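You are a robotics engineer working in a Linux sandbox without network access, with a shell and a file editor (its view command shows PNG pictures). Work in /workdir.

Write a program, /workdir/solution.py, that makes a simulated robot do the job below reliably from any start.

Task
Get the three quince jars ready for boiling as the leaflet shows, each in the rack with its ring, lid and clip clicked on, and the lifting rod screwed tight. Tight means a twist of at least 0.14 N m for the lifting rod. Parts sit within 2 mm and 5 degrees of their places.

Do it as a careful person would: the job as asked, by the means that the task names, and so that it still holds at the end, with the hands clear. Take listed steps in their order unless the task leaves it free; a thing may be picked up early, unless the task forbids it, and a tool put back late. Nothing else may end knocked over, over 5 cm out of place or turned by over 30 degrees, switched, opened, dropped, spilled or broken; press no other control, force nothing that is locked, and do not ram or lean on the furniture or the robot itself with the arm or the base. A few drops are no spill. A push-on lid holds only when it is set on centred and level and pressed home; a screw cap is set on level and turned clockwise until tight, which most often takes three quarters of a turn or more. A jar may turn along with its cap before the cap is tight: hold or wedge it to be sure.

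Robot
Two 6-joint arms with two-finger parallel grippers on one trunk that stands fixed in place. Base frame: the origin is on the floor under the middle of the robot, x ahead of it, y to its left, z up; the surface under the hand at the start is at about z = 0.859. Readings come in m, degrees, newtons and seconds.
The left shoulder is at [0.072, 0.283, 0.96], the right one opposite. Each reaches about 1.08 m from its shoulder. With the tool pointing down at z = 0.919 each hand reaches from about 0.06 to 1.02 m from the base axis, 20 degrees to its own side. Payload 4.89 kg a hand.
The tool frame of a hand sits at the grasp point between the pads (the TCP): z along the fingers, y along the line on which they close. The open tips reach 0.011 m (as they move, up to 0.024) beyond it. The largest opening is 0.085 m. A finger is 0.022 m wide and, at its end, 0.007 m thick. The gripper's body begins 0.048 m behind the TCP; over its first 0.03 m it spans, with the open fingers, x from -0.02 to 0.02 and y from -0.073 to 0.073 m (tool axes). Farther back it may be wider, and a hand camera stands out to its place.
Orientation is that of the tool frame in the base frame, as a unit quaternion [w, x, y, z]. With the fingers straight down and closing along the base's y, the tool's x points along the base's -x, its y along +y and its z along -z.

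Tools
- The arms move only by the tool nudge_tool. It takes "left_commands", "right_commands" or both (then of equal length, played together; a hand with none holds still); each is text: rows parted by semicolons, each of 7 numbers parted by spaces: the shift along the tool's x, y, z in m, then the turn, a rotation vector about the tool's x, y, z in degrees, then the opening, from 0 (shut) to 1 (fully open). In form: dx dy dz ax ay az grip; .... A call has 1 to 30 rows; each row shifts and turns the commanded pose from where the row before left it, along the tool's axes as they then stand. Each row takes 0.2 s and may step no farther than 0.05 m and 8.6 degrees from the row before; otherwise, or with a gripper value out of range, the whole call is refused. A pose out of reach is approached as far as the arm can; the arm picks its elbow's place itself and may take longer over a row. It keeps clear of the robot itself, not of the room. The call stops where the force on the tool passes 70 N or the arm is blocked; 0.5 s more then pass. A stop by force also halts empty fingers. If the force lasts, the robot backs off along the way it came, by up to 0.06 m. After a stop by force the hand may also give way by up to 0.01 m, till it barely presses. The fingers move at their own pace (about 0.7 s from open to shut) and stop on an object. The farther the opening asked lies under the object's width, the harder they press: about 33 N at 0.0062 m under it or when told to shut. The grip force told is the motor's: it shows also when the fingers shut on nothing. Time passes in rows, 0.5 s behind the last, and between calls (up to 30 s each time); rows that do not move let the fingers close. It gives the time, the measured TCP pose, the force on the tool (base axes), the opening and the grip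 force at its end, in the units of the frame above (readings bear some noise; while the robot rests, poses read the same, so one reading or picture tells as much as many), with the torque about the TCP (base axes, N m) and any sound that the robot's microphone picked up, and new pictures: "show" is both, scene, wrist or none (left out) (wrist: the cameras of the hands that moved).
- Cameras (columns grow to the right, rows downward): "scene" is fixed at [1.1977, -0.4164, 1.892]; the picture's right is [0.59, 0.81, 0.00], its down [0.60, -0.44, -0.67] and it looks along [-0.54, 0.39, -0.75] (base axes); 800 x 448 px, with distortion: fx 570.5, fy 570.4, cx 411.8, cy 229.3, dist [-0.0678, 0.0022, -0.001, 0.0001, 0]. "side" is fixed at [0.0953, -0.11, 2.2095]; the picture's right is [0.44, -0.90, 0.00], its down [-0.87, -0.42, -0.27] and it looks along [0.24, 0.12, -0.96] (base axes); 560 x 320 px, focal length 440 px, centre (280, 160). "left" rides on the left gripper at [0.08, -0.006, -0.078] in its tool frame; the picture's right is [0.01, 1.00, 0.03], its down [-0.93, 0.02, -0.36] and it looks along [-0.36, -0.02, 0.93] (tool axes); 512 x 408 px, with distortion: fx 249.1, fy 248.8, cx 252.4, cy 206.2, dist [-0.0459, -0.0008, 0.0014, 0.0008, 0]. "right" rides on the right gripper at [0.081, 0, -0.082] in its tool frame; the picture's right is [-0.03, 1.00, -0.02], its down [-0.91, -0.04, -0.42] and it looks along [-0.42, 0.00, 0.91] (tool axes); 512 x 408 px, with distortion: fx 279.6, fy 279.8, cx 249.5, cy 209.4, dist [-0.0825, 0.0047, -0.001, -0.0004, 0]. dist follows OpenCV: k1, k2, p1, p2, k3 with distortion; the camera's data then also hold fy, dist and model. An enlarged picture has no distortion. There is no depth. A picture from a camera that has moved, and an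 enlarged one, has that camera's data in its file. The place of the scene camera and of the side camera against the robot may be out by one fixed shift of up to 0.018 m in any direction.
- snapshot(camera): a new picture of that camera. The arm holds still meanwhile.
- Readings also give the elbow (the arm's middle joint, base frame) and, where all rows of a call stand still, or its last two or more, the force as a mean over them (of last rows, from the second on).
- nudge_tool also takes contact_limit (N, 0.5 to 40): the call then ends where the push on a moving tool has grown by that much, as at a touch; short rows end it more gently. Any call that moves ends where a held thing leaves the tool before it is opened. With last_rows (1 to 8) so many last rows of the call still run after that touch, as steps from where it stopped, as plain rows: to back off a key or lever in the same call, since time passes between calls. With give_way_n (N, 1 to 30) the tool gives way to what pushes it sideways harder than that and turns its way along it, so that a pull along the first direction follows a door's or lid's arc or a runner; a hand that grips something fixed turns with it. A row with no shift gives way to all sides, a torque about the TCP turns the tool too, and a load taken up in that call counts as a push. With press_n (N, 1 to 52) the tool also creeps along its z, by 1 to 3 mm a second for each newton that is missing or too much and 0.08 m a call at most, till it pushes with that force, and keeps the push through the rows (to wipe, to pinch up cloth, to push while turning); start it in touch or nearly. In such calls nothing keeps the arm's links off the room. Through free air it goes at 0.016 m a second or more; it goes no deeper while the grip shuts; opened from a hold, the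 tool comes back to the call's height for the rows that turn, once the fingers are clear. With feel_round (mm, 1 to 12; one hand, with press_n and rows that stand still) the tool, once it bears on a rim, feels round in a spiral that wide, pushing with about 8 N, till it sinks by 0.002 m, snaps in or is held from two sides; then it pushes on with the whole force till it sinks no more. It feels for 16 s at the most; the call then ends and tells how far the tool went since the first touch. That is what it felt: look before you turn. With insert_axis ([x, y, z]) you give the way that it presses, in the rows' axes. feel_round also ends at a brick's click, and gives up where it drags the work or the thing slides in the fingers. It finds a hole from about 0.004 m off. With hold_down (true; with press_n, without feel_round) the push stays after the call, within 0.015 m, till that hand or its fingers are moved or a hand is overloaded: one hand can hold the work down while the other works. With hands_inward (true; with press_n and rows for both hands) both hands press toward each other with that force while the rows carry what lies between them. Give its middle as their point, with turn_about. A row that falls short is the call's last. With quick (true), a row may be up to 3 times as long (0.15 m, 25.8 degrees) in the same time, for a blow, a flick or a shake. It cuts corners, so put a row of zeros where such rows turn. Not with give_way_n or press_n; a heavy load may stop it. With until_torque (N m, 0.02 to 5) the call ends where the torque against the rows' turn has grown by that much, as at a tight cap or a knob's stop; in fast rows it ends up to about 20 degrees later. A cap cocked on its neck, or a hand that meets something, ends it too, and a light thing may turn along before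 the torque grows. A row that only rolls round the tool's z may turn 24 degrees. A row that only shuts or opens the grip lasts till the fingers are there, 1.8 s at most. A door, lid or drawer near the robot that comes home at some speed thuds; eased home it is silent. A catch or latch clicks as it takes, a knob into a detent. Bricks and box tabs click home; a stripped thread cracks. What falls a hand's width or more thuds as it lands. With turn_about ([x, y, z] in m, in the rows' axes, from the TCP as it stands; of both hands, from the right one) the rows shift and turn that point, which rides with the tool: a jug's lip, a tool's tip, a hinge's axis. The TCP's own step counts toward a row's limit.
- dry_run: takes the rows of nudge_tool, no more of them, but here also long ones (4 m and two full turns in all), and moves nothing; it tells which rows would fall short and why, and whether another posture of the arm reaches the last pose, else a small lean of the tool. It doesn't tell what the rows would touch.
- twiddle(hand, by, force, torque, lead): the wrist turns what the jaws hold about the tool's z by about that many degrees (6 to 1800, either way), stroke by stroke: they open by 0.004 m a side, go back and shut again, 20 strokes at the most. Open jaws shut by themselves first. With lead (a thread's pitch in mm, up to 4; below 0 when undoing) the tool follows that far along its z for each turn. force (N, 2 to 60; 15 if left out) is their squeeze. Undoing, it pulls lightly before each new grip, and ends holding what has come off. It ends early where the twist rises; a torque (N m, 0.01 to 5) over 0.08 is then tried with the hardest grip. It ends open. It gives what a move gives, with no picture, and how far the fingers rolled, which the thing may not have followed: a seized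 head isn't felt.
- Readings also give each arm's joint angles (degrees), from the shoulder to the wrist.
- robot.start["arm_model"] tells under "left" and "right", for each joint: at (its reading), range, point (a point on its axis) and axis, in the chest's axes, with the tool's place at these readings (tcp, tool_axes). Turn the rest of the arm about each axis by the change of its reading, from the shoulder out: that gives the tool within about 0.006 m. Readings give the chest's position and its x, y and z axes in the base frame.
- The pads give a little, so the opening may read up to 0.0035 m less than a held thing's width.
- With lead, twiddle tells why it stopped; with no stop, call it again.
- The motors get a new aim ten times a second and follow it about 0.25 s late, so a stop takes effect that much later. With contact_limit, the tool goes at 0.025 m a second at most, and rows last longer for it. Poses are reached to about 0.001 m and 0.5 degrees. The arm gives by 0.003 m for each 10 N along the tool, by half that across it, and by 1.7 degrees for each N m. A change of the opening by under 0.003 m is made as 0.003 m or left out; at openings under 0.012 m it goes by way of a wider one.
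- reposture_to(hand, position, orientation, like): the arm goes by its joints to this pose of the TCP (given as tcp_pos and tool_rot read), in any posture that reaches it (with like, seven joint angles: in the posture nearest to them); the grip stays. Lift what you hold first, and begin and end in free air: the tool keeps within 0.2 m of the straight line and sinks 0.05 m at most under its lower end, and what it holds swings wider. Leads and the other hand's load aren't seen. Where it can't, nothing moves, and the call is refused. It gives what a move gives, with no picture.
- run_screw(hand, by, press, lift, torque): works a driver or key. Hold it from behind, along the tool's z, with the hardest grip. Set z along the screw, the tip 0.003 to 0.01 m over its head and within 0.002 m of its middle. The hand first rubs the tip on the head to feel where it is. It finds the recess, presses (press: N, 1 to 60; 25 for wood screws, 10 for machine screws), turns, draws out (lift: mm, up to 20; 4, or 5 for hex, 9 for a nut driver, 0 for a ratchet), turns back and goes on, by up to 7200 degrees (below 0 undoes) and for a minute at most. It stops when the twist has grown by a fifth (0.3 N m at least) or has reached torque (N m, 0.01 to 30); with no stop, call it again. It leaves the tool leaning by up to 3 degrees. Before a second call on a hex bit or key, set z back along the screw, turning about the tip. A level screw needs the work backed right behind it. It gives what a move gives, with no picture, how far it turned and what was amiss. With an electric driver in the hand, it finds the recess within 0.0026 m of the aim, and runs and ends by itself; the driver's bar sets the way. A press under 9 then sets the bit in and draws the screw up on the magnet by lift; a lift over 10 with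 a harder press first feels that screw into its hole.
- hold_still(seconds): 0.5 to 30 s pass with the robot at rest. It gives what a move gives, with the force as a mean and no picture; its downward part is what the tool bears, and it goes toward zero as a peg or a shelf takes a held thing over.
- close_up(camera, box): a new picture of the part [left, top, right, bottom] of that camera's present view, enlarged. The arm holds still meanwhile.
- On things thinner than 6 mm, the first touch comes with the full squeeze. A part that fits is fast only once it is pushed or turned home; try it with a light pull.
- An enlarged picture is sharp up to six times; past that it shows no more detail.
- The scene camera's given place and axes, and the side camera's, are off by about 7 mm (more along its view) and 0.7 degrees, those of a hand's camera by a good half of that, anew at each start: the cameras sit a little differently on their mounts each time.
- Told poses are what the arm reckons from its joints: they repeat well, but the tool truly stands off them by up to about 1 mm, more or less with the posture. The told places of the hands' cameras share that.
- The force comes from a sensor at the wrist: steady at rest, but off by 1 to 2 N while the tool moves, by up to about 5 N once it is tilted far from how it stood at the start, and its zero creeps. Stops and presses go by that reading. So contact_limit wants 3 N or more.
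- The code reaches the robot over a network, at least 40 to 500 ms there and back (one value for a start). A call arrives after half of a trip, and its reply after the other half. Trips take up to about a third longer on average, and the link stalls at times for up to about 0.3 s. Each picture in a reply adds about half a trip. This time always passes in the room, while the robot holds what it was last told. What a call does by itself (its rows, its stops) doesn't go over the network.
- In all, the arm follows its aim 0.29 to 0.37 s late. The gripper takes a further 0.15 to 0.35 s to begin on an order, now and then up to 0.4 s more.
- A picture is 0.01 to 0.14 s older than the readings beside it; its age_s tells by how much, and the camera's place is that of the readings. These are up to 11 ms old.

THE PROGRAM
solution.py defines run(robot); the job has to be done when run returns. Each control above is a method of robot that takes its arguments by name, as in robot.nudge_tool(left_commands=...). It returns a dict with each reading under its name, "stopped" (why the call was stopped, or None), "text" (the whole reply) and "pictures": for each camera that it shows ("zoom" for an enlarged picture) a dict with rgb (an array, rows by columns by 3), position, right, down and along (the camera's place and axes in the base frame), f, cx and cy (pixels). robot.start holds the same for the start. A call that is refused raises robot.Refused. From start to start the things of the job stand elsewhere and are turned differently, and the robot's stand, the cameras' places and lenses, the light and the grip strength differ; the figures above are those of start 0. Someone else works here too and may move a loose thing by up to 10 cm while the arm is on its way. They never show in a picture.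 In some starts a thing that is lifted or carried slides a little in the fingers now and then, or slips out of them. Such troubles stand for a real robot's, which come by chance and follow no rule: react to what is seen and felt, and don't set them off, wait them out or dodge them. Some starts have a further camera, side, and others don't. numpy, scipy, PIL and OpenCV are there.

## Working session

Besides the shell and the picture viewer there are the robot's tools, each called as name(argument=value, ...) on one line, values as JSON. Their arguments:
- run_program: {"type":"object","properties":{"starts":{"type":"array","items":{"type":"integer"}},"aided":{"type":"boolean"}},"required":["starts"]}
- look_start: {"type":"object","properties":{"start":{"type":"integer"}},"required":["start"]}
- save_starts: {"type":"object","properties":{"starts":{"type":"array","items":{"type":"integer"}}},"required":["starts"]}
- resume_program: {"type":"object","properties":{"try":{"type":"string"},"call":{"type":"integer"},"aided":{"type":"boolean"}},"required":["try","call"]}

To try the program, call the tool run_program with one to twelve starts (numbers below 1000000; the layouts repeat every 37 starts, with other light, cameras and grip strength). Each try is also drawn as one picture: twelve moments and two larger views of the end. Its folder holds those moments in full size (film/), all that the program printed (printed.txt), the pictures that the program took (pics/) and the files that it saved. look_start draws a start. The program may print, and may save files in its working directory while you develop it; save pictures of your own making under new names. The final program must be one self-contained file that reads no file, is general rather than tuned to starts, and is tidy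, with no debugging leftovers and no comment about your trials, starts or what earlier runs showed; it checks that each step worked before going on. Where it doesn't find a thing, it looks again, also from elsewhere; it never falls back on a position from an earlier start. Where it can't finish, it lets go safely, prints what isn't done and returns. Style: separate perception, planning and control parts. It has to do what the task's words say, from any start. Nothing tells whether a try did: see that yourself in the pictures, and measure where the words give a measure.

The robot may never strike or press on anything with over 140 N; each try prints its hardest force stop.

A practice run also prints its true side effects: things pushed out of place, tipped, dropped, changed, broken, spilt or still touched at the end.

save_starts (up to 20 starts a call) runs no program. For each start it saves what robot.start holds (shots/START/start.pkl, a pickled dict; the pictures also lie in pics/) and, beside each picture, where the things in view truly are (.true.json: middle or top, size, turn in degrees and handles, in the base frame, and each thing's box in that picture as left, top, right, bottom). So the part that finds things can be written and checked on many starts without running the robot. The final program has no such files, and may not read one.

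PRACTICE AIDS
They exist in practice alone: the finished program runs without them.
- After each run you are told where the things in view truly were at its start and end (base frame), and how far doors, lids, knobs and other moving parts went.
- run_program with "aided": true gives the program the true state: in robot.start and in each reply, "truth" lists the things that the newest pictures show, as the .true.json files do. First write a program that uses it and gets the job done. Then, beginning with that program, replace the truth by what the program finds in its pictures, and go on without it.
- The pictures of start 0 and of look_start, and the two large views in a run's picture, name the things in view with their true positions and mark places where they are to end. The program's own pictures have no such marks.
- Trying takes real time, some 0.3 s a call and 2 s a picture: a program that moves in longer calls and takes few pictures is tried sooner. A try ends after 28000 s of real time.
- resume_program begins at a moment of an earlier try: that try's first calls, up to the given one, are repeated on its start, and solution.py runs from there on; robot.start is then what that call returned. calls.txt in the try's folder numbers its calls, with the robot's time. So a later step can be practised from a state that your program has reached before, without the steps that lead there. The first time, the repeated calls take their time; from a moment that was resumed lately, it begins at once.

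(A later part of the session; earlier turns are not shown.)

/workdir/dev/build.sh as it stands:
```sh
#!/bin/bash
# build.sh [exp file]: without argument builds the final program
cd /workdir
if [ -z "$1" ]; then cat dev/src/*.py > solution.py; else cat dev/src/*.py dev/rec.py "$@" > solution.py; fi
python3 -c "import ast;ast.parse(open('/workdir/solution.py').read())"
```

```bash
cd /workdir; cat dev/src/m_lookout.py
```

```text
# ======================================================================================
# Control: taking the cameras where they are needed
# ======================================================================================

@dataclass
class Sighting:
    """A loose part as a hand has seen it from near by."""

    hand: Hand
    part: Part
    T: np.ndarray
    views: list
    obstacles: np.ndarray


class Lookout:
    """Looks for things and keeps what it has found: the rack, the parts that are `fitted` to it
    (as part, seat and pose in the rack's frame), and `leads` to the places of loose parts."""

    def __init__(self, hands, planner):
        self.hands, self.planner = hands, planner
        self.rack = None
        self.fitted = []
        self.volumes = []
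        self.blocks = []
        self.leads = {}
        self.vacated = []

    def fitted_cloud(self, leave_out=None):
        """Points of the parts on all seats but one."""
        clouds = [apply(self.rack.T @ T, part.shape.cloud)
                  for part, seat, T in self.fitted if seat != leave_out]
        return np.vstack([np.empty((0, 3)), *clouds])

    @staticmethod
    def tour(hand, poses, point=None, radius=None):
        """Pictures from those of the poses that the hand can get to."""
        views = []
        for T in poses:
            with suppress(NoWay):
                hand.travel(T, FULL_OPENING)
                views.append(hand.look(point, radius))
        return views

    def scan_room(self):
        """Finds what stands so tall that the hands have to go round it."""
        for hand in self.hands:
            hand.move(pose(hand.aim[:3, :3], [*hand.aim[:2, 3], PARKING_HEIGHT]))
            hand.park()
        points = []
        for hand in self.hands:
            for pitch, y in ((48, 0.16), (0, 0.1), (0, 0.38)):
                views = []
                for dx, dy, dz in ((0.025, 0, 0.05), (0, 0, 0), (0, 0.06, 0)):
                    place = [0.52 + dx, hand.side * (y + dy), PARKING_HEIGHT + dz]
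                    hand.travel(pose(rot(EY, -pitch) @ DOWN, place))
                    views.append(hand.look())
                points.append(stereo_points(views[1], views[::2], 0.18, 1.0))
                self.planner.note_tall(np.vstack(points))
            hand.park()

    def search_rack(self, hand):
        """The rack, as first seen from one of several places high over the table."""
        z = self.rack.centre[2] if self.rack else NOMINAL_TABLE + PLATE_HEIGHT
        hand.other.park()
        for height, y, x in itertools.product((0.32, 0.25), (0.05, 0.17, -0.07), (0.58, 0.48, 0.68)):
            over = pose(DOWN, [x, y, z + height])
            for view in self.tour(hand, self.planner.vantage(hand, [over], np.array([x, y, z]))):
                rack = spot_rack(view, z, self.rack.filled if self.rack else ())
                if rack and self.rack:
                    rack = refit_rack(view, rack, self.rack)
                if rack:
                    return rack
        raise Setback("the rack is not to be seen")

    def calibrate(self, hand):
        """Measures the rack, and how the hand's camera sits, from views all round."""
        centre = (self.rack or self.search_rack(hand)).centre
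        hand.other.park()
        hand.fix, views = np.eye(4), []
        for yaw, bank, pitch, x, y, distance in (
                (0, 0, 0, 0.04, 0.09, 0.31), (0, -25, 0, 0.03, 0, 0.29), (-85, 0, 0, 0, -0.05, 0.29),
                (0, 0, 0, 0.04, -0.09, 0.31), (0, 0, -20, 0.03, 0, 0.3), (85, 0, 0, 0, 0.05, 0.29),
                (0, 0, 0, 0.05, 0, 0.23)):
            R = rot(EX, hand.side * bank) @ rot(EY, pitch) @ rot(EZ, hand.side * yaw) @ DOWN
            T = hand.viewpoint(centre + [x, hand.side * y, 0], R, distance)
            views += self.tour(hand, self.planner.vantage(hand, [T], centre), centre, 0.1)
        result = calibrate(views, centre[2])
        if result is None:
            self.rack = None
            raise Setback("the rack could not be measured")
        self.rack, hand.fix = result
        self.planner.table = self.rack.table

    def survey(self, wide=False):
        """Takes pictures of the table on both sides of the rack."""
        self.volumes, self.leads, self.vacated = [], {}, []
        rows = np.arange(-0.25, 0.3, 0.13) if wide else np.array([-0.11, 0.03, 0.17])
        columns = np.arange(0.0, 0.62, 0.06) if wide else np.arange(0.05, 0.5, 0.06)
        for hand in self.hands[::-1]:
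            hand.other.park()
            views = []
            for i, x in enumerate(rows):
                for j, y in enumerate(columns[::(-1) ** i]):
                    point = self.rack.centre + [x + 0.025 * (-1) ** j, hand.side * y, 0]
                    over = self.planner.vantage(hand, [pose(DOWN, point + EZ * 0.2)], point)
                    views += self.tour(hand, over)
            spread = np.array([(rows[0] - 0.13, columns[0] - 0.06), (rows[-1] + 0.13, columns[-1] + 0.08)])
            corners = self.rack.centre[:2] + spread * [1, hand.side]
            self.volumes.append(EdgeVolume(views, corners.min(0), corners.max(0), self.planner.table))
        plain = block(self.rack.scale)
        self.blocks = [(plain, T) for volume in self.volumes
                       for quality, T in volume.find(plain, 12, 0.025, [])[:1] if quality > 1]

    def taken(self, part):
        return [part.middle(self.rack.T @ T) for other, _, T in self.fitted if other is part]

    def strike_off(self, part, place):
        """Drops the leads to this place."""
        self.leads[part] = [lead for lead in self.leads.get(part, []) if norm(lead - place) > 0.02]

    def follow_up(self, part, place, first=True):
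        """Notes a place at which to look for such a part."""
        self.strike_off(part, place)
        self.leads[part].insert(0 if first else len(self.leads[part]), place)

    def leads_to(self, part):
        """The places at which to look for such a part, the likeliest first."""
        if part not in self.leads:
            found = [entry for volume in self.volumes
                     for entry in volume.find(part, 30, 0.025, self.taken(part))]
            self.leads[part] = []
            for quality, T in sorted(found, key=lambda entry: entry[0]):
                if quality > 0.6 and all(norm((part.middle(T) - p)[:2]) > 0.015 for p in self.vacated):
                    self.follow_up(part, part.middle(T))
            del self.leads[part][5:]
        return self.leads[part]

    def locate(self, part):
        """Finds a loose part: by the leads, then by a new survey, then by a wider one."""
        for wide in (None, False, True):
            if wide is not None:
                self.survey(wide)
            while self.leads_to(part):
                place = self.leads[part][0]
                self.follow_up(part, place, first=False)
                nearer = min(self.hands, key=lambda hand: norm(hand.arm.base - place))
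                sighting = self.inspect(nearer, part, place)
                self.strike_off(part, place)
                if sighting:
                    return sighting
        raise Impasse(f"no loose {part.name} is to be seen")

    def pin_down(self, part):
        """If the part stands on end, its exact shape replaces the tall points seen on it."""
        if any(lead[2] > self.planner.table + 0.06 for lead in self.leads_to(part)[:1]):
            T = self.locate(part).T
            self.follow_up(part, part.middle(T))
            self.planner.note_tall(np.vstack([self.planner.tall, apply(T, part.shape.cloud)]))

    def inspect(self, hand, part, place):
        """Looks closely for such a part near the place; returns a Sighting or None."""
        table = self.planner.table
        hand.other.park()
        poses = [pose(DOWN, [place[0] + x, place[1] + y, table + 0.185])
                 for x, y in ((0.015, -0.05), (0.07, 0), (0.015, 0.05))]
        place = np.array([*place[:2], min(place[2], table + 0.05)])
        views = self.tour(hand, self.planner.vantage(hand, poses, place), place, 0.11)
        if len(views) < 3:
            return None
        volume = EdgeVolume(views, place[:2] - 0.08, place[:2] + 0.08, table)
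        groups = volume.guesses(part, place, self.taken(part))
        return next(filter(None, (self.examine(hand, part, group, views) for group in groups)), None)

    def examine(self, hand, part, guesses, overhead):
        """Adds views from two sides to those from overhead, and tests the guessed poses on all."""
        views, middle = list(overhead), part.middle(guesses[0])
        obstacles = surroundings(overhead, part, guesses[0], self.planner.table, self.rack.scale)
        for side in (1, -1):
            headings = [side * towards for towards in (115, 135, 95, 155, 75)]
            aside = self.planner.side_view(hand, middle, headings, 48, 0.24, obstacles)
            views += self.tour(hand, aside, middle, part.radius + 0.015)
        fits = [best_fit(part.shape, turned_to_tab(part, T, views), views) for T in guesses]
        score, T = max(fits, key=lambda fit: fit[0])
        if not self.convincing(part, score, T, views):
            return None
        self.planner.forget_tall(apply(T, part.shape.cloud))
        obstacles = surroundings(overhead, part, T, self.planner.table, self.rack.scale)
        tops = [apply(P, plain.swatch) for plain, P in self.blocks
                if agreement(plain.shape, P, views) > plain.likeness]
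        return Sighting(hand, part, T, views, np.vstack([obstacles, *tops, self.fitted_cloud()]))

    def convincing(self, part, score, T, views):
        """Whether this is a loose part, and not just a likeness in what stands in the rack."""
        middle = part.middle(inverse(self.rack.T) @ T)
        over_seat = middle[2] - part.seat - part.shape.middle[2]
        inside = any(norm((middle - P[:3, 3])[:2]) < 0.02 and over_seat < (5 if other is part else -2) * MM
                     for other, _, P in self.fitted)
        return (score > part.likeness and colour_match(part, T, views) > 0.3
                and tab_shows(part, T, views) and not inside)

    def confirm(self, sighting):
        """Makes sure that the part still lies under the fingers."""
        hand, part, T = sighting.hand, sighting.part, sighting.T
        view = hand.look(part.middle(T), part.radius + 0.01)
        seen = fit_outline(part.shape, T, [view], 2 * MM, np.eye(6)[:2])
        if agreement(part.shape, seen, [view]) < 0.3 or apart(seen, T, part.shape.cloud) > 3 * MM:
            raise Astray(part, part.middle(T), "is no longer where it was")
        return seen

    def measure_offered(self, giver, grip):
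        """Measures the load as the hand sees it that is about to take it over."""
        def screened(P):
            fingers = giver.tool, gripper_boxes(giver.width)
            return hidden((P @ taker.mount)[:3, 3], [fingers], apply(T, load.part.shape.cloud)).mean() > 0.3

        taker, load = giver.other, giver.load
        T = giver.tool @ load.T
        ball = load.part.middle(T), load.part.radius + 0.02
        ready, views = backed(T @ grip.T, 0.075), []
        for side in (1, -1):
            poses = [turned(backed(ready, 0.03) @ pose(rot(EZ, roll)), rot(EZ, side * swing), ball[0])
                     for swing in (50, 35, 20) for roll in (0, -90, 90)]
            poses = sorted((P for P in poses if self.planner.free(taker, P)), key=screened)
            views += self.tour(taker, poses[:1], *ball)
        taker.travel(ready, FULL_OPENING)
        views.append(taker.look(*ball))
        change = self.measure_load(giver, [*views, giver.look(*ball)])
        if not load.part.shape.round:
            load.T = inverse(giver.tool) @ best_fit(load.part.shape, giver.tool @ load.T, views)[1]
        return change

    def measure_load(self, hand, views):
        """Brings the load's pose up to date; returns by how much it has changed."""
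        load, before = hand.load, hand.load.T
        score, T = fit_held(load.part.shape, hand.tool @ load.T, hand.tool, views)
        if score < 0.3:
            hand.grip(0)
            raise Setback(f"the {load.part.name} can't be made out in the hand")
        load.T = inverse(hand.tool) @ T
        return apart(before, load.T, load.part.shape.cloud)

    def watch(self, hand, part, T, seat):
        """Views of a part at the rack, from its hand and, across the fingers, from the other one.
        That one looks from a second side if the part is hard to see or has given trouble."""
        def pictures(viewer):
            return viewer.look(self.rack.centre, 0.11), viewer.look(middle, part.radius + 0.02)

        watcher, middle = hand.other, part.middle(T)
        across = heading(hand.aim[:3, 1])
        headings = sorted(watcher.side * np.arange(40, 161, 10),
                          key=lambda a: max(abs(wrap(a - across, 180)), 20) + abs(abs(a) - 100) / 3)
        pairs = [pictures(hand)]
        doubtful = len(seen_outline(part.shape, T, pairs[0][1])[0]) < 25 or hand.load and hand.load.setbacks
        for _ in range(2 if doubtful else 1):
            for aside in self.planner.side_view(watcher, middle, headings, 55, 0.34, self.fitted_cloud(seat)):
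                if apart(aside, watcher.aim, circle(0.1)) > 0.03:
                    watcher.travel(aside, FULL_OPENING)
                pairs.append(pictures(watcher))
                headings = [a for a in headings if abs(wrap(a - heading(pairs[-1][1].eye - middle))) > 35]
        if len(pairs) < 2:
            raise Setback(f"the {watcher.name} hand can't get a view of the rack")
        return self.set_right(*zip(*pairs), seat)

    def set_right(self, overviews, views, seat):
        """The views of a seat, each set right by the holes in its overview of the rack. The rack
        is followed if it has moved."""
        spotted = [spot_rack(view, self.rack.centre[2], self.rack.filled) for view in overviews]
        guess = next(filter(None, spotted), self.rack)
        fits = [refit_rack(view, own or guess, self.rack) for view, own in zip(overviews, spotted)]
        rack = next(filter(None, fits), None)
        others = [*filter(None, fits)] if any(spotted) else [self.rack]
        limit = (7 if any(spotted) else 2.5) * MM
        if rack is None or any(apart(rack.T, other.T, SEATS) > limit for other in others):
            raise RackMoved("the rack is no longer where it was")
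        self.rack = rack
        jars = np.array([[SEATS[other] - [0.025, 0.025, 0], SEATS[other] + [0.025, 0.025, 0.075]]
                         for other in rack.filled if other != seat]) * rack.scale
        for view, fit in zip(views, fits):
            view.blockers.append((rack.T, jars))
            if fit:
                view.T = rack.T @ inverse(fit.T) @ view.T
        return views
```

```bash
cd /workdir; sed -i 's/\[\])\[:1\] if quality > 1\]/[])[:1] if quality > 1.1]/' dev/src/m_lookout.py; grep -n "quality > 1" dev/src/m_lookout.py; cat dev/src/n_job.py; cat dev/dbg.py; cat dev/resume.json
```

```text
113:                       for quality, T in volume.find(plain, 12, 0.025, [])[:1] if quality > 1.1]
# ======================================================================================
# Control: the job
# ======================================================================================

STUD = 3
THREAD_PITCH = 1.25 * MM
SNUG = 0.1
TIGHT = 0.26
TIGHT_ENOUGH = 0.19


class Job:
    """The steps of the leaflet. Seats 0 to 2 are the rack's collars; the rod goes on the STUD."""

    TRIES = 12
    DETOUR = 5

    def __init__(self, robot):
        self.link, self.planner = Link(robot), Planner()
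        left, right = self.hands = [Hand(self.link, self.planner, name) for name in ("left", "right")]
        left.other, right.other = right, left
        self.lookout = Lookout(self.hands, self.planner)
        self.to_do = [kind for kind in (jar, ring, lid, clip) for _ in SEATS] + [rod]
        self.seats = []
        self.cleared = []
        self.felt = []
        self.misfits = 0
        self.unchecked = None

    def work(self):
        self.attempt(self.lookout.scan_room)
        for hand in self.hands:
            self.attempt(self.lookout.calibrate, hand)
        rack = self.lookout.rack
        parts = {kind: kind(rack.scale) for kind in set(self.to_do)}
        self.attempt(self.lookout.survey)
        self.attempt(self.lookout.pin_down, parts[rod])
        reaches = [norm(apply(rack.T, SEATS) - hand.arm.base) for hand in self.hands]
        self.seats = list(np.argsort(-np.max(reaches, 0)))
        seats = itertools.cycle(self.seats)
        while self.to_do:
            kind = self.to_do[0]
            self.felt, self.misfits = [], 0
            self.attempt(self.install, parts[kind], STUD if kind is rod else next(seats))
            del self.to_do[0]

    def attempt(self, step, *arguments):
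        """Does a step, and after a setback gets clear and tries it again."""
        setback = None
        for _ in range(self.TRIES):
            try:
                for hand in self.hands:
                    hand.withdraw()
                if isinstance(setback, RackMoved):
                    free = min(self.hands, key=lambda hand: bool(hand.load))
                    self.lookout.rack = self.lookout.search_rack(free)
                return step(*arguments)
            except Impasse:
                raise
            except Setback as latest:
                setback = latest
                print(f"Trying again: {setback}.")
            if isinstance(setback, Astray):
                self.lookout.follow_up(setback.part, setback.place, first=not isinstance(setback, Awkward))
            if self.holder:
                self.holder.load.setbacks += 1
        raise Setback("too many tries have failed")

    @property
    def holder(self):
        return next((hand for hand in self.hands if hand.load), None)

    def finish(self):
        """Puts down what is still held and takes the hands away."""
        for hand in sorted(self.hands, key=lambda hand: hand.load is not None):
            try:
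                if hand.load:
                    self.put_down(hand)
                hand.withdraw()
                hand.park()
            except (Setback, self.link.robot.Refused) as setback:
                print(f"While clearing away: {setback}.")

    def install(self, part, seat):
        if self.holder and self.holder.load.setbacks > 1:
            raise Astray(part, self.put_down(self.holder), "needs a new grip")
        if not self.unchecked:
            hand = self.pass_on(self.holder or self.pick(self.lookout.locate(part), seat), seat)
            source, place = hand.load.source, self.line_up(hand, seat)
            {"clip": self.click_on, "rod": self.screw_on}.get(part.name, self.set_on)(hand, place)
            if norm((part.middle(source) - self.lookout.rack.centre)[:2]) > 0.15:
                self.cleared.append((part, source))
            self.unchecked = hand, inverse(self.lookout.rack.T) @ place
            hand.withdraw()
        self.check_seated(part, seat)

    def pick(self, sighting, seat):
        """Lifts the part that is to go on this seat; returns the hand that holds it."""
        def later_cost(grip):
            load = Load(part, grip, inverse(grip.T), grip.width, T)
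            if grip.placing:
                return min(self.plan_placing(hand, load, seat)[0], self.DETOUR)
            return 1 if self.planner.takeovers(load, True) else 2 * self.DETOUR

        hand, part, T = sighting.hand, sighting.part, sighting.T
        self.lookout.follow_up(part, part.middle(T), first=False)
        grip, goal, opening = self.planner.grip(hand, part, T, sighting.obstacles, self.felt, later_cost)
        hand.travel(self.planner.raised(hand, backed(goal, 0.04), -goal[:3, 2]), opening)
        if not hand.feel(backed(goal, 0.04)):
            T = self.lookout.confirm(sighting)
        self.take(hand, part, T, grip, T @ inverse(sighting.T) @ goal, T)
        self.lookout.strike_off(part, part.middle(T))
        self.lookout.vacated.append(part.middle(T))
        hand.withdraw()
        return hand

    def take(self, hand, part, T, grip, goal, source):
        """Goes in along the fingers and shuts them. A thin part is taken with the tips down on
        what it lies on."""
        opening = hand.opening
        thin = np.ptp(part.shape.cloud[:, 2]) < 6 * MM
        touched = hand.feel(backed(goal, 0.012))
        if not touched:
            hand.settle(backed(goal, 0.012))
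            left = apply(inverse(hand.tool), goal[:3, 3])[2]
            touched = (hand.feel(backed(hand.aim, -left - 5 * MM), 0.6 * MM, 3) if thin
                       else hand.feel(backed(hand.aim, -left), 2 * MM))
        tips = box_cloud(gripper_boxes(opening)[:2])
        tips = apply(hand.tool, tips[tips[:, 2] > tips[:, 2].max() - MM])
        reached = apply(inverse(hand.tool), goal[:3, 3])[2] < 5 * MM
        if reached:
            if touched and not thin:
                hand.move(backed(hand.aim, tip_reach(grip.width) - tip_reach(opening) + MM))
            width = hand.grip(0)
            if 0.95 * grip.width - MM < width < grip.width + 3 * MM:
                hand.load = Load(part, grip, inverse(hand.tool) @ T, width, source)
                return
            hand.grip(opening)
        if not reached or touched and not thin:
            self.felt.append(tips)
        hand.move(backed(hand.aim, 0.04), step=0.01)
        raise Awkward(part, part.middle(T), "was missed" if reached else "could not be reached")

    def pass_on(self, hand, seat):
        """Gets the load into a grip in which it can be fitted, in a hand that reaches the seat;
        returns that hand."""
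        if not hand.load.grip.placing and not self.planner.takeovers(hand.load, True):
            raise Awkward(hand.load.part, self.put_down(hand), "has to be taken another way")
        fitter = hand if hand.load.grip.placing else hand.other
        own, other = (self.plan_placing(one, hand.load, seat)[0] for one in (fitter, fitter.other))
        if other + self.DETOUR < own:
            fitter = fitter.other
        while hand is not fitter or not hand.load.grip.placing:
            if not hand.load.grip.placing:
                hand = self.hand_over(hand, placing=seat != STUD or hand.other is fitter)
            elif seat == STUD:
                hand = self.hand_over(hand, placing=False)
            else:
                hand = self.relay(hand, seat)
        return hand

    def relay(self, giver, seat):
        """Passes the load to the other hand by way of the nearest seat, which is filled last."""
        part = giver.load.part
        place = self.line_up(giver, self.seats[-1])
        self.set_on(giver, place)
        self.lookout.follow_up(part, part.middle(place))
        giver.withdraw()
        sighting = self.lookout.inspect(giver.other, part, part.middle(place))
        if sighting is None:
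            raise Astray(part, part.middle(place), "has not stayed where it was set down")
        return self.pick(sighting, seat)

    def hand_over(self, giver, placing):
        """Passes the load to the other hand, which is returned."""
        taker, load = giver.other, giver.load
        for _ in range(3):
            taker.park()
            meeting, grip = self.planner.handover(giver, placing, self.lookout.rack)
            giver.travel(meeting)
            if self.lookout.measure_offered(giver, grip) < 6 * MM:
                break
        T = giver.tool @ load.T
        goal = T @ grip.T
        taker.move(backed(goal, 0.05), opening=grip.width + 2 * grip.gaps[0])
        taker.grip(taker.opening)
        self.take(taker, load.part, T, grip, goal, load.source)
        giver.release()
        giver.move(backed(giver.aim, 0.08), step=0.015)
        return taker

    def put_down(self, hand):
        """Sets the load down where there is room in reach, if possible just as an earlier such
        part or else this one has lain; returns that place."""
        load, part, planner = hand.load, hand.load.part, self.planner
        sources = sorted([*self.cleared, (part, load.source)], key=lambda entry: entry[0] is not part)
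        sources.append((part, self.seat_pose(part, self.seats[-1])))
        goals = []
        for other, T in sources:
            if other is part:
                goals.append(T @ inverse(load.T))
            goals.append(pose(DOWN, other.middle(T) - part.middle(pose(DOWN) @ load.T)))
        hand.other.park()
        for goal in goals:
            above = planner.raised(hand, goal)
            if (goal[2, 2] < -0.6 and hand.arm.reaches(goal) and hand.arm.reaches(above)
                    and planner.room(hand, goal) > 0):
                hand.travel(above)
                hand.feel(shifted(above, -EZ * (planner.TRAVEL_HEIGHT + 2 * MM)))
                hand.release()
                hand.withdraw()
                return part.middle(goal @ load.T)
        raise NoWay(f"there is no place to put the {part.name} down")

    def seat_pose(self, part, seat):
        """Where the part belongs: on the stud, in a collar, or on the jar that stands there."""
        rack = self.lookout.rack
        place = np.zeros(3) if seat == STUD else SEATS[seat] * rack.scale
        place = next((T[:3, 3] for _, other, T in self.lookout.fitted if other == seat), place)
        return rack.T @ pose(p=[*place[:2], part.seat])

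    def plan_placing(self, hand, load, seat):
        place = self.seat_pose(load.part, seat)
        return self.planner.placing(hand, load, place, self.lookout.fitted_cloud(seat))

    def line_up(self, hand, seat):
        """Brings the load close over its seat, by sight; returns the pose that it is to end in."""
        load, part, lookout = hand.load, hand.load.part, self.lookout

        def goal():
            return self.seat_pose(part, seat) @ turn @ inverse(load.T)

        def measure():
            before = goal()
            lookout.measure_load(hand, lookout.watch(hand, part, hand.tool @ load.T, seat))
            return apart(before @ load.T, goal() @ load.T, part.shape.cloud)

        for _ in range(3):
            hand.other.park()
            turn = self.plan_placing(hand, load, seat)[1]
            if turn is None:
                raise Setback(f"there is no room to fit the {part.name}")
            hand.travel(self.planner.raised(hand, goal()))
            if measure() < 0.01:
                break
        for _ in range(4):
            entry = shifted(goal(), EZ * (part.entry + 4 * MM))
            hand.move(shifted(entry, EZ * max(hand.aim[2, 3] - entry[2, 3], 0)))
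            if hand.feel(entry):
                raise Setback(f"something is in the way of the {part.name}")
            if measure() < 3.5 * MM:
                entry = shifted(goal(), EZ * (part.entry + 2 * MM))
                hand.move(entry)
                hand.settle(entry)
                return goal() @ load.T
        raise Setback(f"the {part.name} does not keep still in the fingers")

    def lower(self, hand, place, beyond, step=1.5 * MM):
        """Goes straight down till it touches; returns how high the load has stayed over its place."""
        def height():
            return (hand.tool @ load.T)[2, 3] - place[2, 3]

        load = hand.load
        hand.move(shifted(hand.aim, -EZ * (height() + beyond)), step=step, contact_limit=4)
        return height()

    def set_on(self, hand, place):
        part = hand.load.part
        if self.lower(hand, place, (0.5 if part.name == "ring" else 3) * MM) > 3 * MM:
            raise Setback(f"the {part.name} does not go down on its seat")
        hand.release()

    def click_on(self, hand, place):
        """Presses the clip home as it is held, and failing that with the tips of the shut fingers."""
        part, self.link.clicked = hand.load.part, False
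        if self.lower(hand, place, 2 * MM) > 6 * MM:
            raise Setback("the clip does not go down over the lid")
        hand.press_till_click()
        hand.release()
        if not self.link.clicked:
            hand.move(backed(hand.aim, 0.025))
            hand.grip(0)
            hand.feel(backed(hand.aim, -0.025), MM)
            if not hand.press_till_click():
                raise Astray(part, part.middle(place), "does not click on")

    def screw_on(self, hand, place):
        """Starts the thread with the rod still held, tries it with a light pull, takes a new grip
        right over the stud and turns till the twist rises."""
        load, stud = hand.load, place[:3, 3]
        height = self.lower(hand, place, -2 * MM, MM)
        if not 3 * MM < height < 12 * MM:
            raise Setback("the rod does not come to stand on the stud")
        hand.move(*(shifted(turned(hand.aim, rot(-EZ, turn), stud), -EZ * THREAD_PITCH * turn / 360)
                    for turn in np.arange(0, hand.arm.roll(hand.aim) + 165, 8)))
        if not hand.feel(shifted(hand.aim, EZ * 5 * MM), 0.5 * MM, 3):
            raise Setback("the rod's thread has not caught")
        hand.release()
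        hand.move(pose(axes(-EZ, x=hand.aim[:3, 0]), stud + EZ * (load.grip.T[2, 3] + height)))
        hand.settle(hand.aim)
        for _ in range(6):
            snug = hand.twiddle(by=1080, lead=THREAD_PITCH / MM, torque=SNUG)
            if snug and hand.tighten(TIGHT) > TIGHT_ENOUGH:
                return
        raise Impasse("the rod does not get tight")

    def check_seated(self, part, seat):
        """Looks whether the part that was let go has stayed in its place, more closely if that
        is in doubt, and notes it as fitted. Clips and the rod have shown it by click and twist."""
        lookout, (hand, place) = self.lookout, self.unchecked
        filled = tuple({other for _, other, _ in lookout.fitted})
        if part.name not in ("clip", "rod"):
            lookout.rack.filled = tuple({*filled, seat})
            hand.grip(FULL_OPENING)
            views = lookout.watch(hand, part, lookout.rack.T @ place, seat)
            T, slew = lookout.rack.T @ place, 4.5 * (1 + self.misfits)
            if seated(part, T, views, slew):
                place = inverse(lookout.rack.T) @ fit_outline(part.shape, T, views, 2 * MM, np.eye(6)[:2])
            else:
                sighting = lookout.inspect(hand, part, part.middle(T))
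                if not (sighting and in_place(part, sighting.T, T, slew)):
                    self.unchecked, lookout.rack.filled = None, filled
                    self.misfits += 1
                    raise Astray(part, part.middle(T), "does not sit right")
        self.unchecked = None
        lookout.fitted.append((part, seat, place))


def run(robot):
    cv2.setNumThreads(1)
    job = Job(robot)
    try:
        job.work()
    except (Setback, robot.Refused) as setback:
        print(f"Giving up: {setback}.")
    finally:
        job.finish()
    if job.to_do:
        print("Not fitted:", ", ".join(kind.__name__ for kind in job.to_do))
    else:
        print("All three jars are closed in the rack, and the lifting rod is tight.")


NAMES={'jar':'bottling jar','lid':'glass lid','ring':'rubber ring','rod':'lifting rod','clip':'spring clip'}
RECS=[]
def slim(v): return {k:x for k,x in v.__dict__.items() if k not in('rgb','free','edges')}
def note(kind,views=(),**kw):
    RECS.append(dict(kind=kind,n=LOG.n,views=[slim(v) for v in views],scale=JOB.lookout.rack and JOB.lookout.rack.scale,table=JOB.planner.table,**kw))
    pickle.dump(RECS,open('recs.pkl','wb'))
def true_of(part,T):
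    L=[t for tt in getattr(LOG,'truths',[])[::-1] for t in tt if t['name']==NAMES[part.name]]
    return min(L,key=lambda t:norm(np.array(t['centre'])-part.middle(T))) if L else None
def vs(part,T):
    t=true_of(part,T); s=f'at {np.round(part.middle(T),3).tolist()} tilt {angle_between(T[:3,2],EZ):.0f} yaw {heading(T[:3,0]):.0f}'
    return s+(f' ERR {np.round((part.middle(T)-t["centre"])/MM,1).tolist()} true tilt {t["tilt"]} yaw {t["yaw"]:.0f}' if t else '')
def hook(cls,name):
    def deco(f):
        old=cls[name] if isinstance(cls,dict) else getattr(cls,name)
        new=lambda *a,**k:f(old,*a,**k)
        cls.__setitem__(name,new) if isinstance(cls,dict) else setattr(cls,name,new)
    return deco
@hook(Hand,'look')
def _(old,s,*a):
    v=old(s,*a); v.n=LOG.n; v.k=LOG.pics; LOG.pics+=1; return v
@hook(Setback,'__init__')
def _(old,s,*a): old(s,*a); dbg('!! SETBACK',*a)
@hook(Job,'__init__')
def _(old,s,r):
    global JOB; JOB=s; old(s,r)
@hook(Job,'install')
def _(old,s,part,seat):
    dbg('==',part.name,int(seat),f'call {LOG.n} cpu {time.process_time():.0f}'); L=s.lookout
    note('state',rack=(L.rack.T,L.rack.scale,L.rack.filled),fitted=[(p.name,k,T) for p,k,T in L.fitted],tall=s.planner.tall,fix=[h.fix for h in s.hands],aims=[(h.aim,h.opening) for h in s.hands],leads={p.name:list(v) for p,v in L.leads.items()},todo=len(s.to_do),seats=s.seats,blocks=[T for _,T in L.blocks],loaded=any(h.load for h in s.hands))
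    return old(s,part,seat)
@hook(Lookout,'inspect')
def _(old,s,hand,part,place):
    dbg('== inspect',hand.name,part.name,place); r=old(s,hand,part,place)
    if r is None: dbg('== nothing there')
    else: dbg('-- block',[round(float(agreement(p.shape,T,r.views)),2) for p,T in s.blocks],[round(float(cKDTree(apply(T,p.swatch)).query(part.middle(r.T))[0]),3) for p,T in s.blocks]); note('sighting',r.views,part=part.name,T=r.T,obstacles=r.obstacles,true=true_of(part,r.T))
    return r
@hook(Lookout,'convincing')
def _(old,s,part,score,T,views):
    dbg('== seen',part.name,f'score {score:.2f}',[round(float(agreement(part.shape,T,[v])),2) for v in views],f'col {colour_match(part,T,views):.2f}',vs(part,T)); note('inspect',views,part=part.name,T=T,score=score,true=true_of(part,T)); return old(s,part,score,T,views)
@hook(Lookout,'confirm')
def _(old,s,g):
    T=old(s,g); dbg('== confirm',np.round((g.part.middle(T)-g.part.middle(g.T))/MM,1)); return T
@hook(Planner,'grip')
def _(old,s,hand,part,T,obs,*a):
    g,goal,op=old(s,hand,part,T,obs,*a); dbg('== grip',f'cost {g.cost:.1f} placing {g.placing} w {g.width/MM:.0f} open {op/MM:.0f} lean {angle_between(goal[:3,2],-EZ):.0f} roll {hand.arm.roll(goal):.0f} room {clearance(shifted(goal,EZ*.004),gripper_boxes(op),obs)/MM:.1f}'); return g,goal,op
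@hook(Planner,'handover')
def _(old,s,giver,*a):
    T,g=old(s,giver,*a); dbg('== handover',T[:3,3],T[:3,2],g.placing); return T,g
@hook(globals(),'fit_held')
def _(old,shape,T0,tool,views):
    score,T=old(shape,T0,tool,views); part=[h.load.part for h in JOB.hands if h.load][0]
    dbg('== held',f'score {score:.2f}',[round(float(agreement(shape,T,[v])),2) for v in views],'d',np.round((part.middle(T)-part.middle(T0))@tool[:3,:3]/MM,1),np.round(rotvec(T[:3,:3]@T0[:3,:3].T)@tool[:3,:3],1),vs(part,T)); note('held',views,part=part.name,T=T,T0=T0,tool=tool,score=score,true=true_of(part,T)); return score,T
@hook(globals(),'spot_rack')
def _(old,view,z,filled=()):
    r=old(view,z,filled); note('spot',[view],z=z,filled=filled,T=r and r.T,known=JOB.lookout.rack and JOB.lookout.rack.T)
    if r is None: dbg('-- no rack in',view.n)
    return r
@hook(globals(),'refit_rack')
def _(old,view,guess,known):
    r=old(view,guess,known); dbg('-- rack',view.n,r and np.round((r.centre-known.centre)/MM,1)); return r
@hook(Job,'lower')
def _(old,*a,**k):
    r=old(*a,**k); dbg('== lowered, high by',round(r/MM,1)); return r
@hook(globals(),'seated')
def _(old,part,place,views,slew):
    t=true_of(part,place); score,T=best_fit(part.shape,place,views); r=old(part,place,views,slew)
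    dbg('== SEATED',part.name,bool(r),f'free {score:.2f}',np.round((part.middle(T)-part.middle(place))/MM,1),f'{angle_between(T[:3,2],EZ):.0f}/{angle_between(T[:3,0],place[:3,0]):.0f}deg col {colour_match(part,T,views):.2f}','| place',vs(part,place)); note('seated',views,part=part.name,T=T,place=place,true=t)
    return r
@hook(Job,'plan_placing')
def _(old,s,hand,load,seat):
    c,t=old(s,hand,load,seat); s.holder and dbg('-- placing',hand.name,float(c),None if t is None else round(heading(t[:3,0]))); return c,t
@hook(Job,'relay')
def _(old,s,*a): dbg('== relay'); return old(s,*a)
@hook(globals(),'run')
def _(old,robot):
    import traceback
    try: old(Rec(robot))
    except Exception: dbg(traceback.format_exc()); print('CRASH',[l for l in traceback.format_exc().split('\n') if '^^' not in l][-4:])
@hook(Job,'work')
def _(old,s):
    if LOG.start.get('t',0)<1: return old(s)
    run_,call=min(json.load(open('/workdir/dev/resume.json')),key=lambda e:abs(e[2]-LOG.start['t']))[:2]; R=[r for r in pickle.load(open(f'/workdir/runs/{run_}/recs.pkl','rb')) if r['kind']=='state' and r['n']==call][0]
    L=s.lookout; L.rack=Rack(*R['rack']); s.planner.table=R['table']; s.planner.tall=R['tall']; parts={k.__name__:k(L.rack.scale) for k in set(s.to_do)}
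    L.fitted=[(parts[n],k,T) for n,k,T in R['fitted']]
    for h,f,(a,o) in zip(s.hands,R['fix'],R['aims']): h.fix=f; h.aim=a; h.opening=o
    tr=LOG.snapshot(camera='scene')['truth']
    for n,p in parts.items(): L.leads[p]=R['leads'].get(n) or [np.array(t['centre']) for t in tr if t['name']==NAMES[n] and norm((t['centre']-L.rack.centre)[:2])>.09]
    L.blocks=[(block(L.rack.scale),T) for T in R.get('blocks',[])]
    s.attempt(L.pin_down,parts['rod'])
    s.seats=R['seats']; seats=s.seats*4+[STUD]; del s.to_do[:-R['todo']]
    while s.to_do:
        s.felt=[]; s.misfits=0; s.attempt(s.install,parts[s.to_do[0].__name__],seats[-len(s.to_do)]); del s.to_do[0]
[["026_start32", 724, 1196.0], ["027_start19", 615, 1063.3]]
```

```bash
cd /workdir; cat dev/src/k_hand.py
```

```text
# ======================================================================================
# Control: the two hands
# ======================================================================================

PARKING_HEIGHT = NOMINAL_TABLE + 0.36


class Astray(Setback):
    """A part is not where it should be, but near this place."""

    def __init__(self, part, place, how):
        super().__init__(f"the {part.name} {how}")
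        self.part, self.place = part, place


class Awkward(Astray):
    """A part is hard to get at, so others of its kind had better go first."""


class Impasse(Setback):
    """Trying again would not help."""


class RackMoved(Setback):
    """The rack has to be looked for again."""


class Link:
    """The robot, its newest readings, and whether it has heard something click."""

    def __init__(self, robot):
        self.robot = robot
        self.reply = robot.start
        self.clicked = False

    def call(self, tool, **arguments):
        reply = getattr(self.robot, tool)(**arguments)
        if "left_tcp_pos" in reply:
            self.reply = reply
        self.clicked |= bool(re.search(r"heard.*(snap|click)", reply["text"]))
        return reply


class Hand:
    """One arm with its gripper and camera. `aim` follows the pose that was last commanded."""

    def __init__(self, link, planner, name):
        self.link, self.planner, self.name = link, planner, name
        self.side = 1 if name == "left" else -1
        self.aim = self.tool
        self.opening = min(self.width, FULL_OPENING)
        start = link.robot.start
        self.arm = Arm(start["arm_model"][name], np.array(start["chest position"]))
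        self.other = None
        self.load = None
        self.fix = np.eye(4)
        self.lens = View(start["pictures"][name])
        self.mount = inverse(self.tool) @ self.lens.told

    def read(self, what):
        return np.array(self.link.reply[f"{self.name}_{what}"], float)

    @property
    def tool(self):
        R = Rotation.from_quat(np.roll(self.read("tool_rot"), -1)).as_matrix()
        return pose(R, self.read("tcp_pos"))

    @property
    def width(self):
        return float(self.read("grip_width"))

    @property
    def boxes(self):
        """Boxes that cover the hand and its load."""
        boxes = gripper_boxes(self.width)
        if self.load:
            cloud = apply(self.load.T, self.load.part.shape.cloud)
            boxes = np.vstack([boxes, [[cloud.min(0), cloud.max(0)]]])
        return boxes

    def rows(self, goals, step, turn):
        """The straight way through the goals, as (row, pose after it)."""
        rows, last = [], self.aim
        for goal in goals:
            start = last
            shift, spin = goal[:3, 3] - start[:3, 3], rotvec(start[:3, :3].T @ goal[:3, :3])
            count = int(np.ceil(max(norm(shift) / step, norm(spin) / turn, 1)))
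            for share in np.arange(1, count + 1) / count:
                here = pose(start[:3, :3] @ rot(spin, norm(spin) * share),
                            start[:3, 3] + shift * share)
                change = inverse(last) @ here
                numbers = [*change[:3, 3], *rotvec(change[:3, :3]), self.opening / FULL_OPENING]
                rows.append((" ".join(f"{n:.6f}" for n in numbers), here))
                last = here
        return rows

    def move(self, *goals, step=0.049, turn=8.5, opening=None, **options):
        """Goes through the goals; returns why it was stopped, or None."""
        if opening is not None:
            self.opening = float(np.clip(opening, 0, FULL_OPENING))
        rows = self.rows(goals, step, turn)
        for first in range(0, len(rows), 30):
            batch = rows[first:first + 30]
            commands = {f"{self.name}_commands": ";".join(row for row, _ in batch)}
            reply = self.link.call("nudge_tool", **commands, **options)
            stopped, self.aim = reply["stopped"], batch[-1][1]
            lag = inverse(self.aim) @ self.tool
            if stopped or norm(lag[:3, 3]) > 1.5 * MM or norm(rotvec(lag[:3, :3])) > 0.6:
                self.aim = self.tool
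            if self.load and self.width < 0.4 * self.load.width or "left the tool" in (stopped or ""):
                self.lose_load()
            if stopped:
                return stopped
            if "out of reach" in reply["text"] and norm(lag[:3, 3]) > 5 * MM:
                raise NoWay(f"the {self.name} hand has fallen short")
        return None

    def lose_load(self):
        load, self.load = self.load, None
        if load:
            raise Astray(load.part, load.part.middle(self.tool @ load.T), "slipped out of the fingers")

    def travel(self, goal, opening=None):
        """Goes to the goal over and round what is on the table."""
        stopped = self.move(*self.planner.route(self, goal), step=0.025 if self.load else 0.049,
                            opening=opening)
        if stopped:
            raise Setback(f"the {self.name} hand was {stopped}")

    def park(self):
        """Makes room for the other hand."""
        goal = pose(DOWN, [0.42, 0.42 * self.side, PARKING_HEIGHT])
        if self.load:
            self.travel(pose(self.aim[:3, :3], [min(self.aim[0, 3], 0.6), 0.36 * self.side, self.aim[2, 3]]))
        elif apart(self.aim, goal, circle(0.1)) > 0.01 or self.opening < FULL_OPENING:
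            self.travel(goal, FULL_OPENING)

    def feel(self, goal, step=5 * MM, limit=4):
        """Goes straight to the goal, the last centimetre in small steps; tells whether it touched."""
        way = goal[:3, 3] - self.aim[:3, 3]
        goals = [shifted(goal, -unit(way) * back) for back in np.arange(0, min(norm(way), 0.01) + 1e-6, step)]
        return self.move(*goals[::-1], contact_limit=limit) is not None

    def withdraw(self):
        """Goes to travelling height: back along the fingers, or straight up with a load."""
        way = -self.aim[:3, 2] if self.aim[2, 2] < -0.5 and not self.load else EZ
        if self.planner.headroom(self, self.aim) < -MM:
            self.move(shifted(self.aim, way * 3 * MM), shifted(self.aim, way * 10 * MM),
                      self.planner.raised(self, shifted(self.aim, way * 10 * MM), way), step=0.02)

    def settle(self, goal):
        """Works off what is left between the measured pose and the goal."""
        for _ in range(3):
            miss = inverse(self.tool) @ goal
            shift, turn = miss[:3, 3], rotvec(miss[:3, :3])
            if norm(shift[:2]) < 0.55 * MM and norm(turn) < 0.5:
                return
            self.move(self.aim @ small_pose(0.6 * np.r_[shift, np.radians(turn)]))

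    def press_till_click(self):
        """Pushes down, harder and harder; tells whether something has clicked."""
        for force in (15, 25, 35, 44, 52):
            if not self.link.clicked:
                self.move(*[self.aim] * 5, press_n=force, insert_axis=(-self.aim[2, :3]).tolist())
        return self.link.clicked

    def twiddle(self, **options):
        """Turns what stands between the fingers, stroke by stroke; returns why it was stopped."""
        stopped = self.link.call("twiddle", hand=self.name, **options)["stopped"]
        self.aim, self.opening = self.tool, self.width
        return stopped

    def tighten(self, twist):
        """Turns what stands between the fingers clockwise up to this twist, bearing down on it so
        that its base can't turn along, and lets go; returns the twist that it came to."""
        opening, rest = self.opening, self.read("torque")[2]
        self.move(*self.arm.between(self.aim, self.arm.pose(self.aim[:3, 3], -EZ, 45)))
        self.grip(0)
        self.move(*[self.aim] * 5, press_n=12)
        for _ in range(6):
            missing = twist - (self.read("torque")[2] - rest)
            if self.move(self.aim @ pose(rot(EZ, 15)), turn=0.75, press_n=12,
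                         until_torque=max(missing, 0.03)):
                break
        else:
            twist = self.read("torque")[2] - rest
        self.grip(opening)
        return twist

    def grip(self, opening):
        self.move(self.aim, opening=opening)
        return self.width

    def release(self):
        load, self.load = self.load, None
        self.grip(max(self.width, load.grip.width) + 2 * max(load.grip.gaps[0], 4 * MM))

    def look(self, point=None, radius=None):
        """A picture of the ball of this radius around the point, or of the whole view."""
        size = self.lens.size
        middle = half = size / 2
        if point is not None:
            camera = self.tool @ self.mount @ self.fix
            rim = point + circle(radius, n=12) @ axes(point - camera[:3, 3]).T
            pixels = self.lens.project(rim, camera)
            half = size / 2 * np.clip((np.ptp(pixels, axis=0) / size).max(), 1 / 6, 1)
            middle = np.clip((pixels.min(0) + pixels.max(0)) / 2, half, size - half)
        box = [int(round(n)) for n in (*(middle - half), *(middle + half))]
        picture = self.link.call("close_up", camera=self.name, box=box)["pictures"]["zoom"]
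        return View(picture, self.fix, [(self.tool, gripper_boxes(self.width)[:-2]),
                                        (self.other.tool, gripper_boxes(self.other.width))])

    def viewpoint(self, point, R, distance):
        """The tool pose of orientation R whose camera has the point in the middle."""
        camera = pose(R) @ self.mount
        return pose(R, point - camera[:3, 2] * distance - camera[:3, 3])
```

```bash
cd /workdir; cp -r dev/src dev/old/src035; dev/build.sh dev/dbg.py
```

```text
(no output)
```

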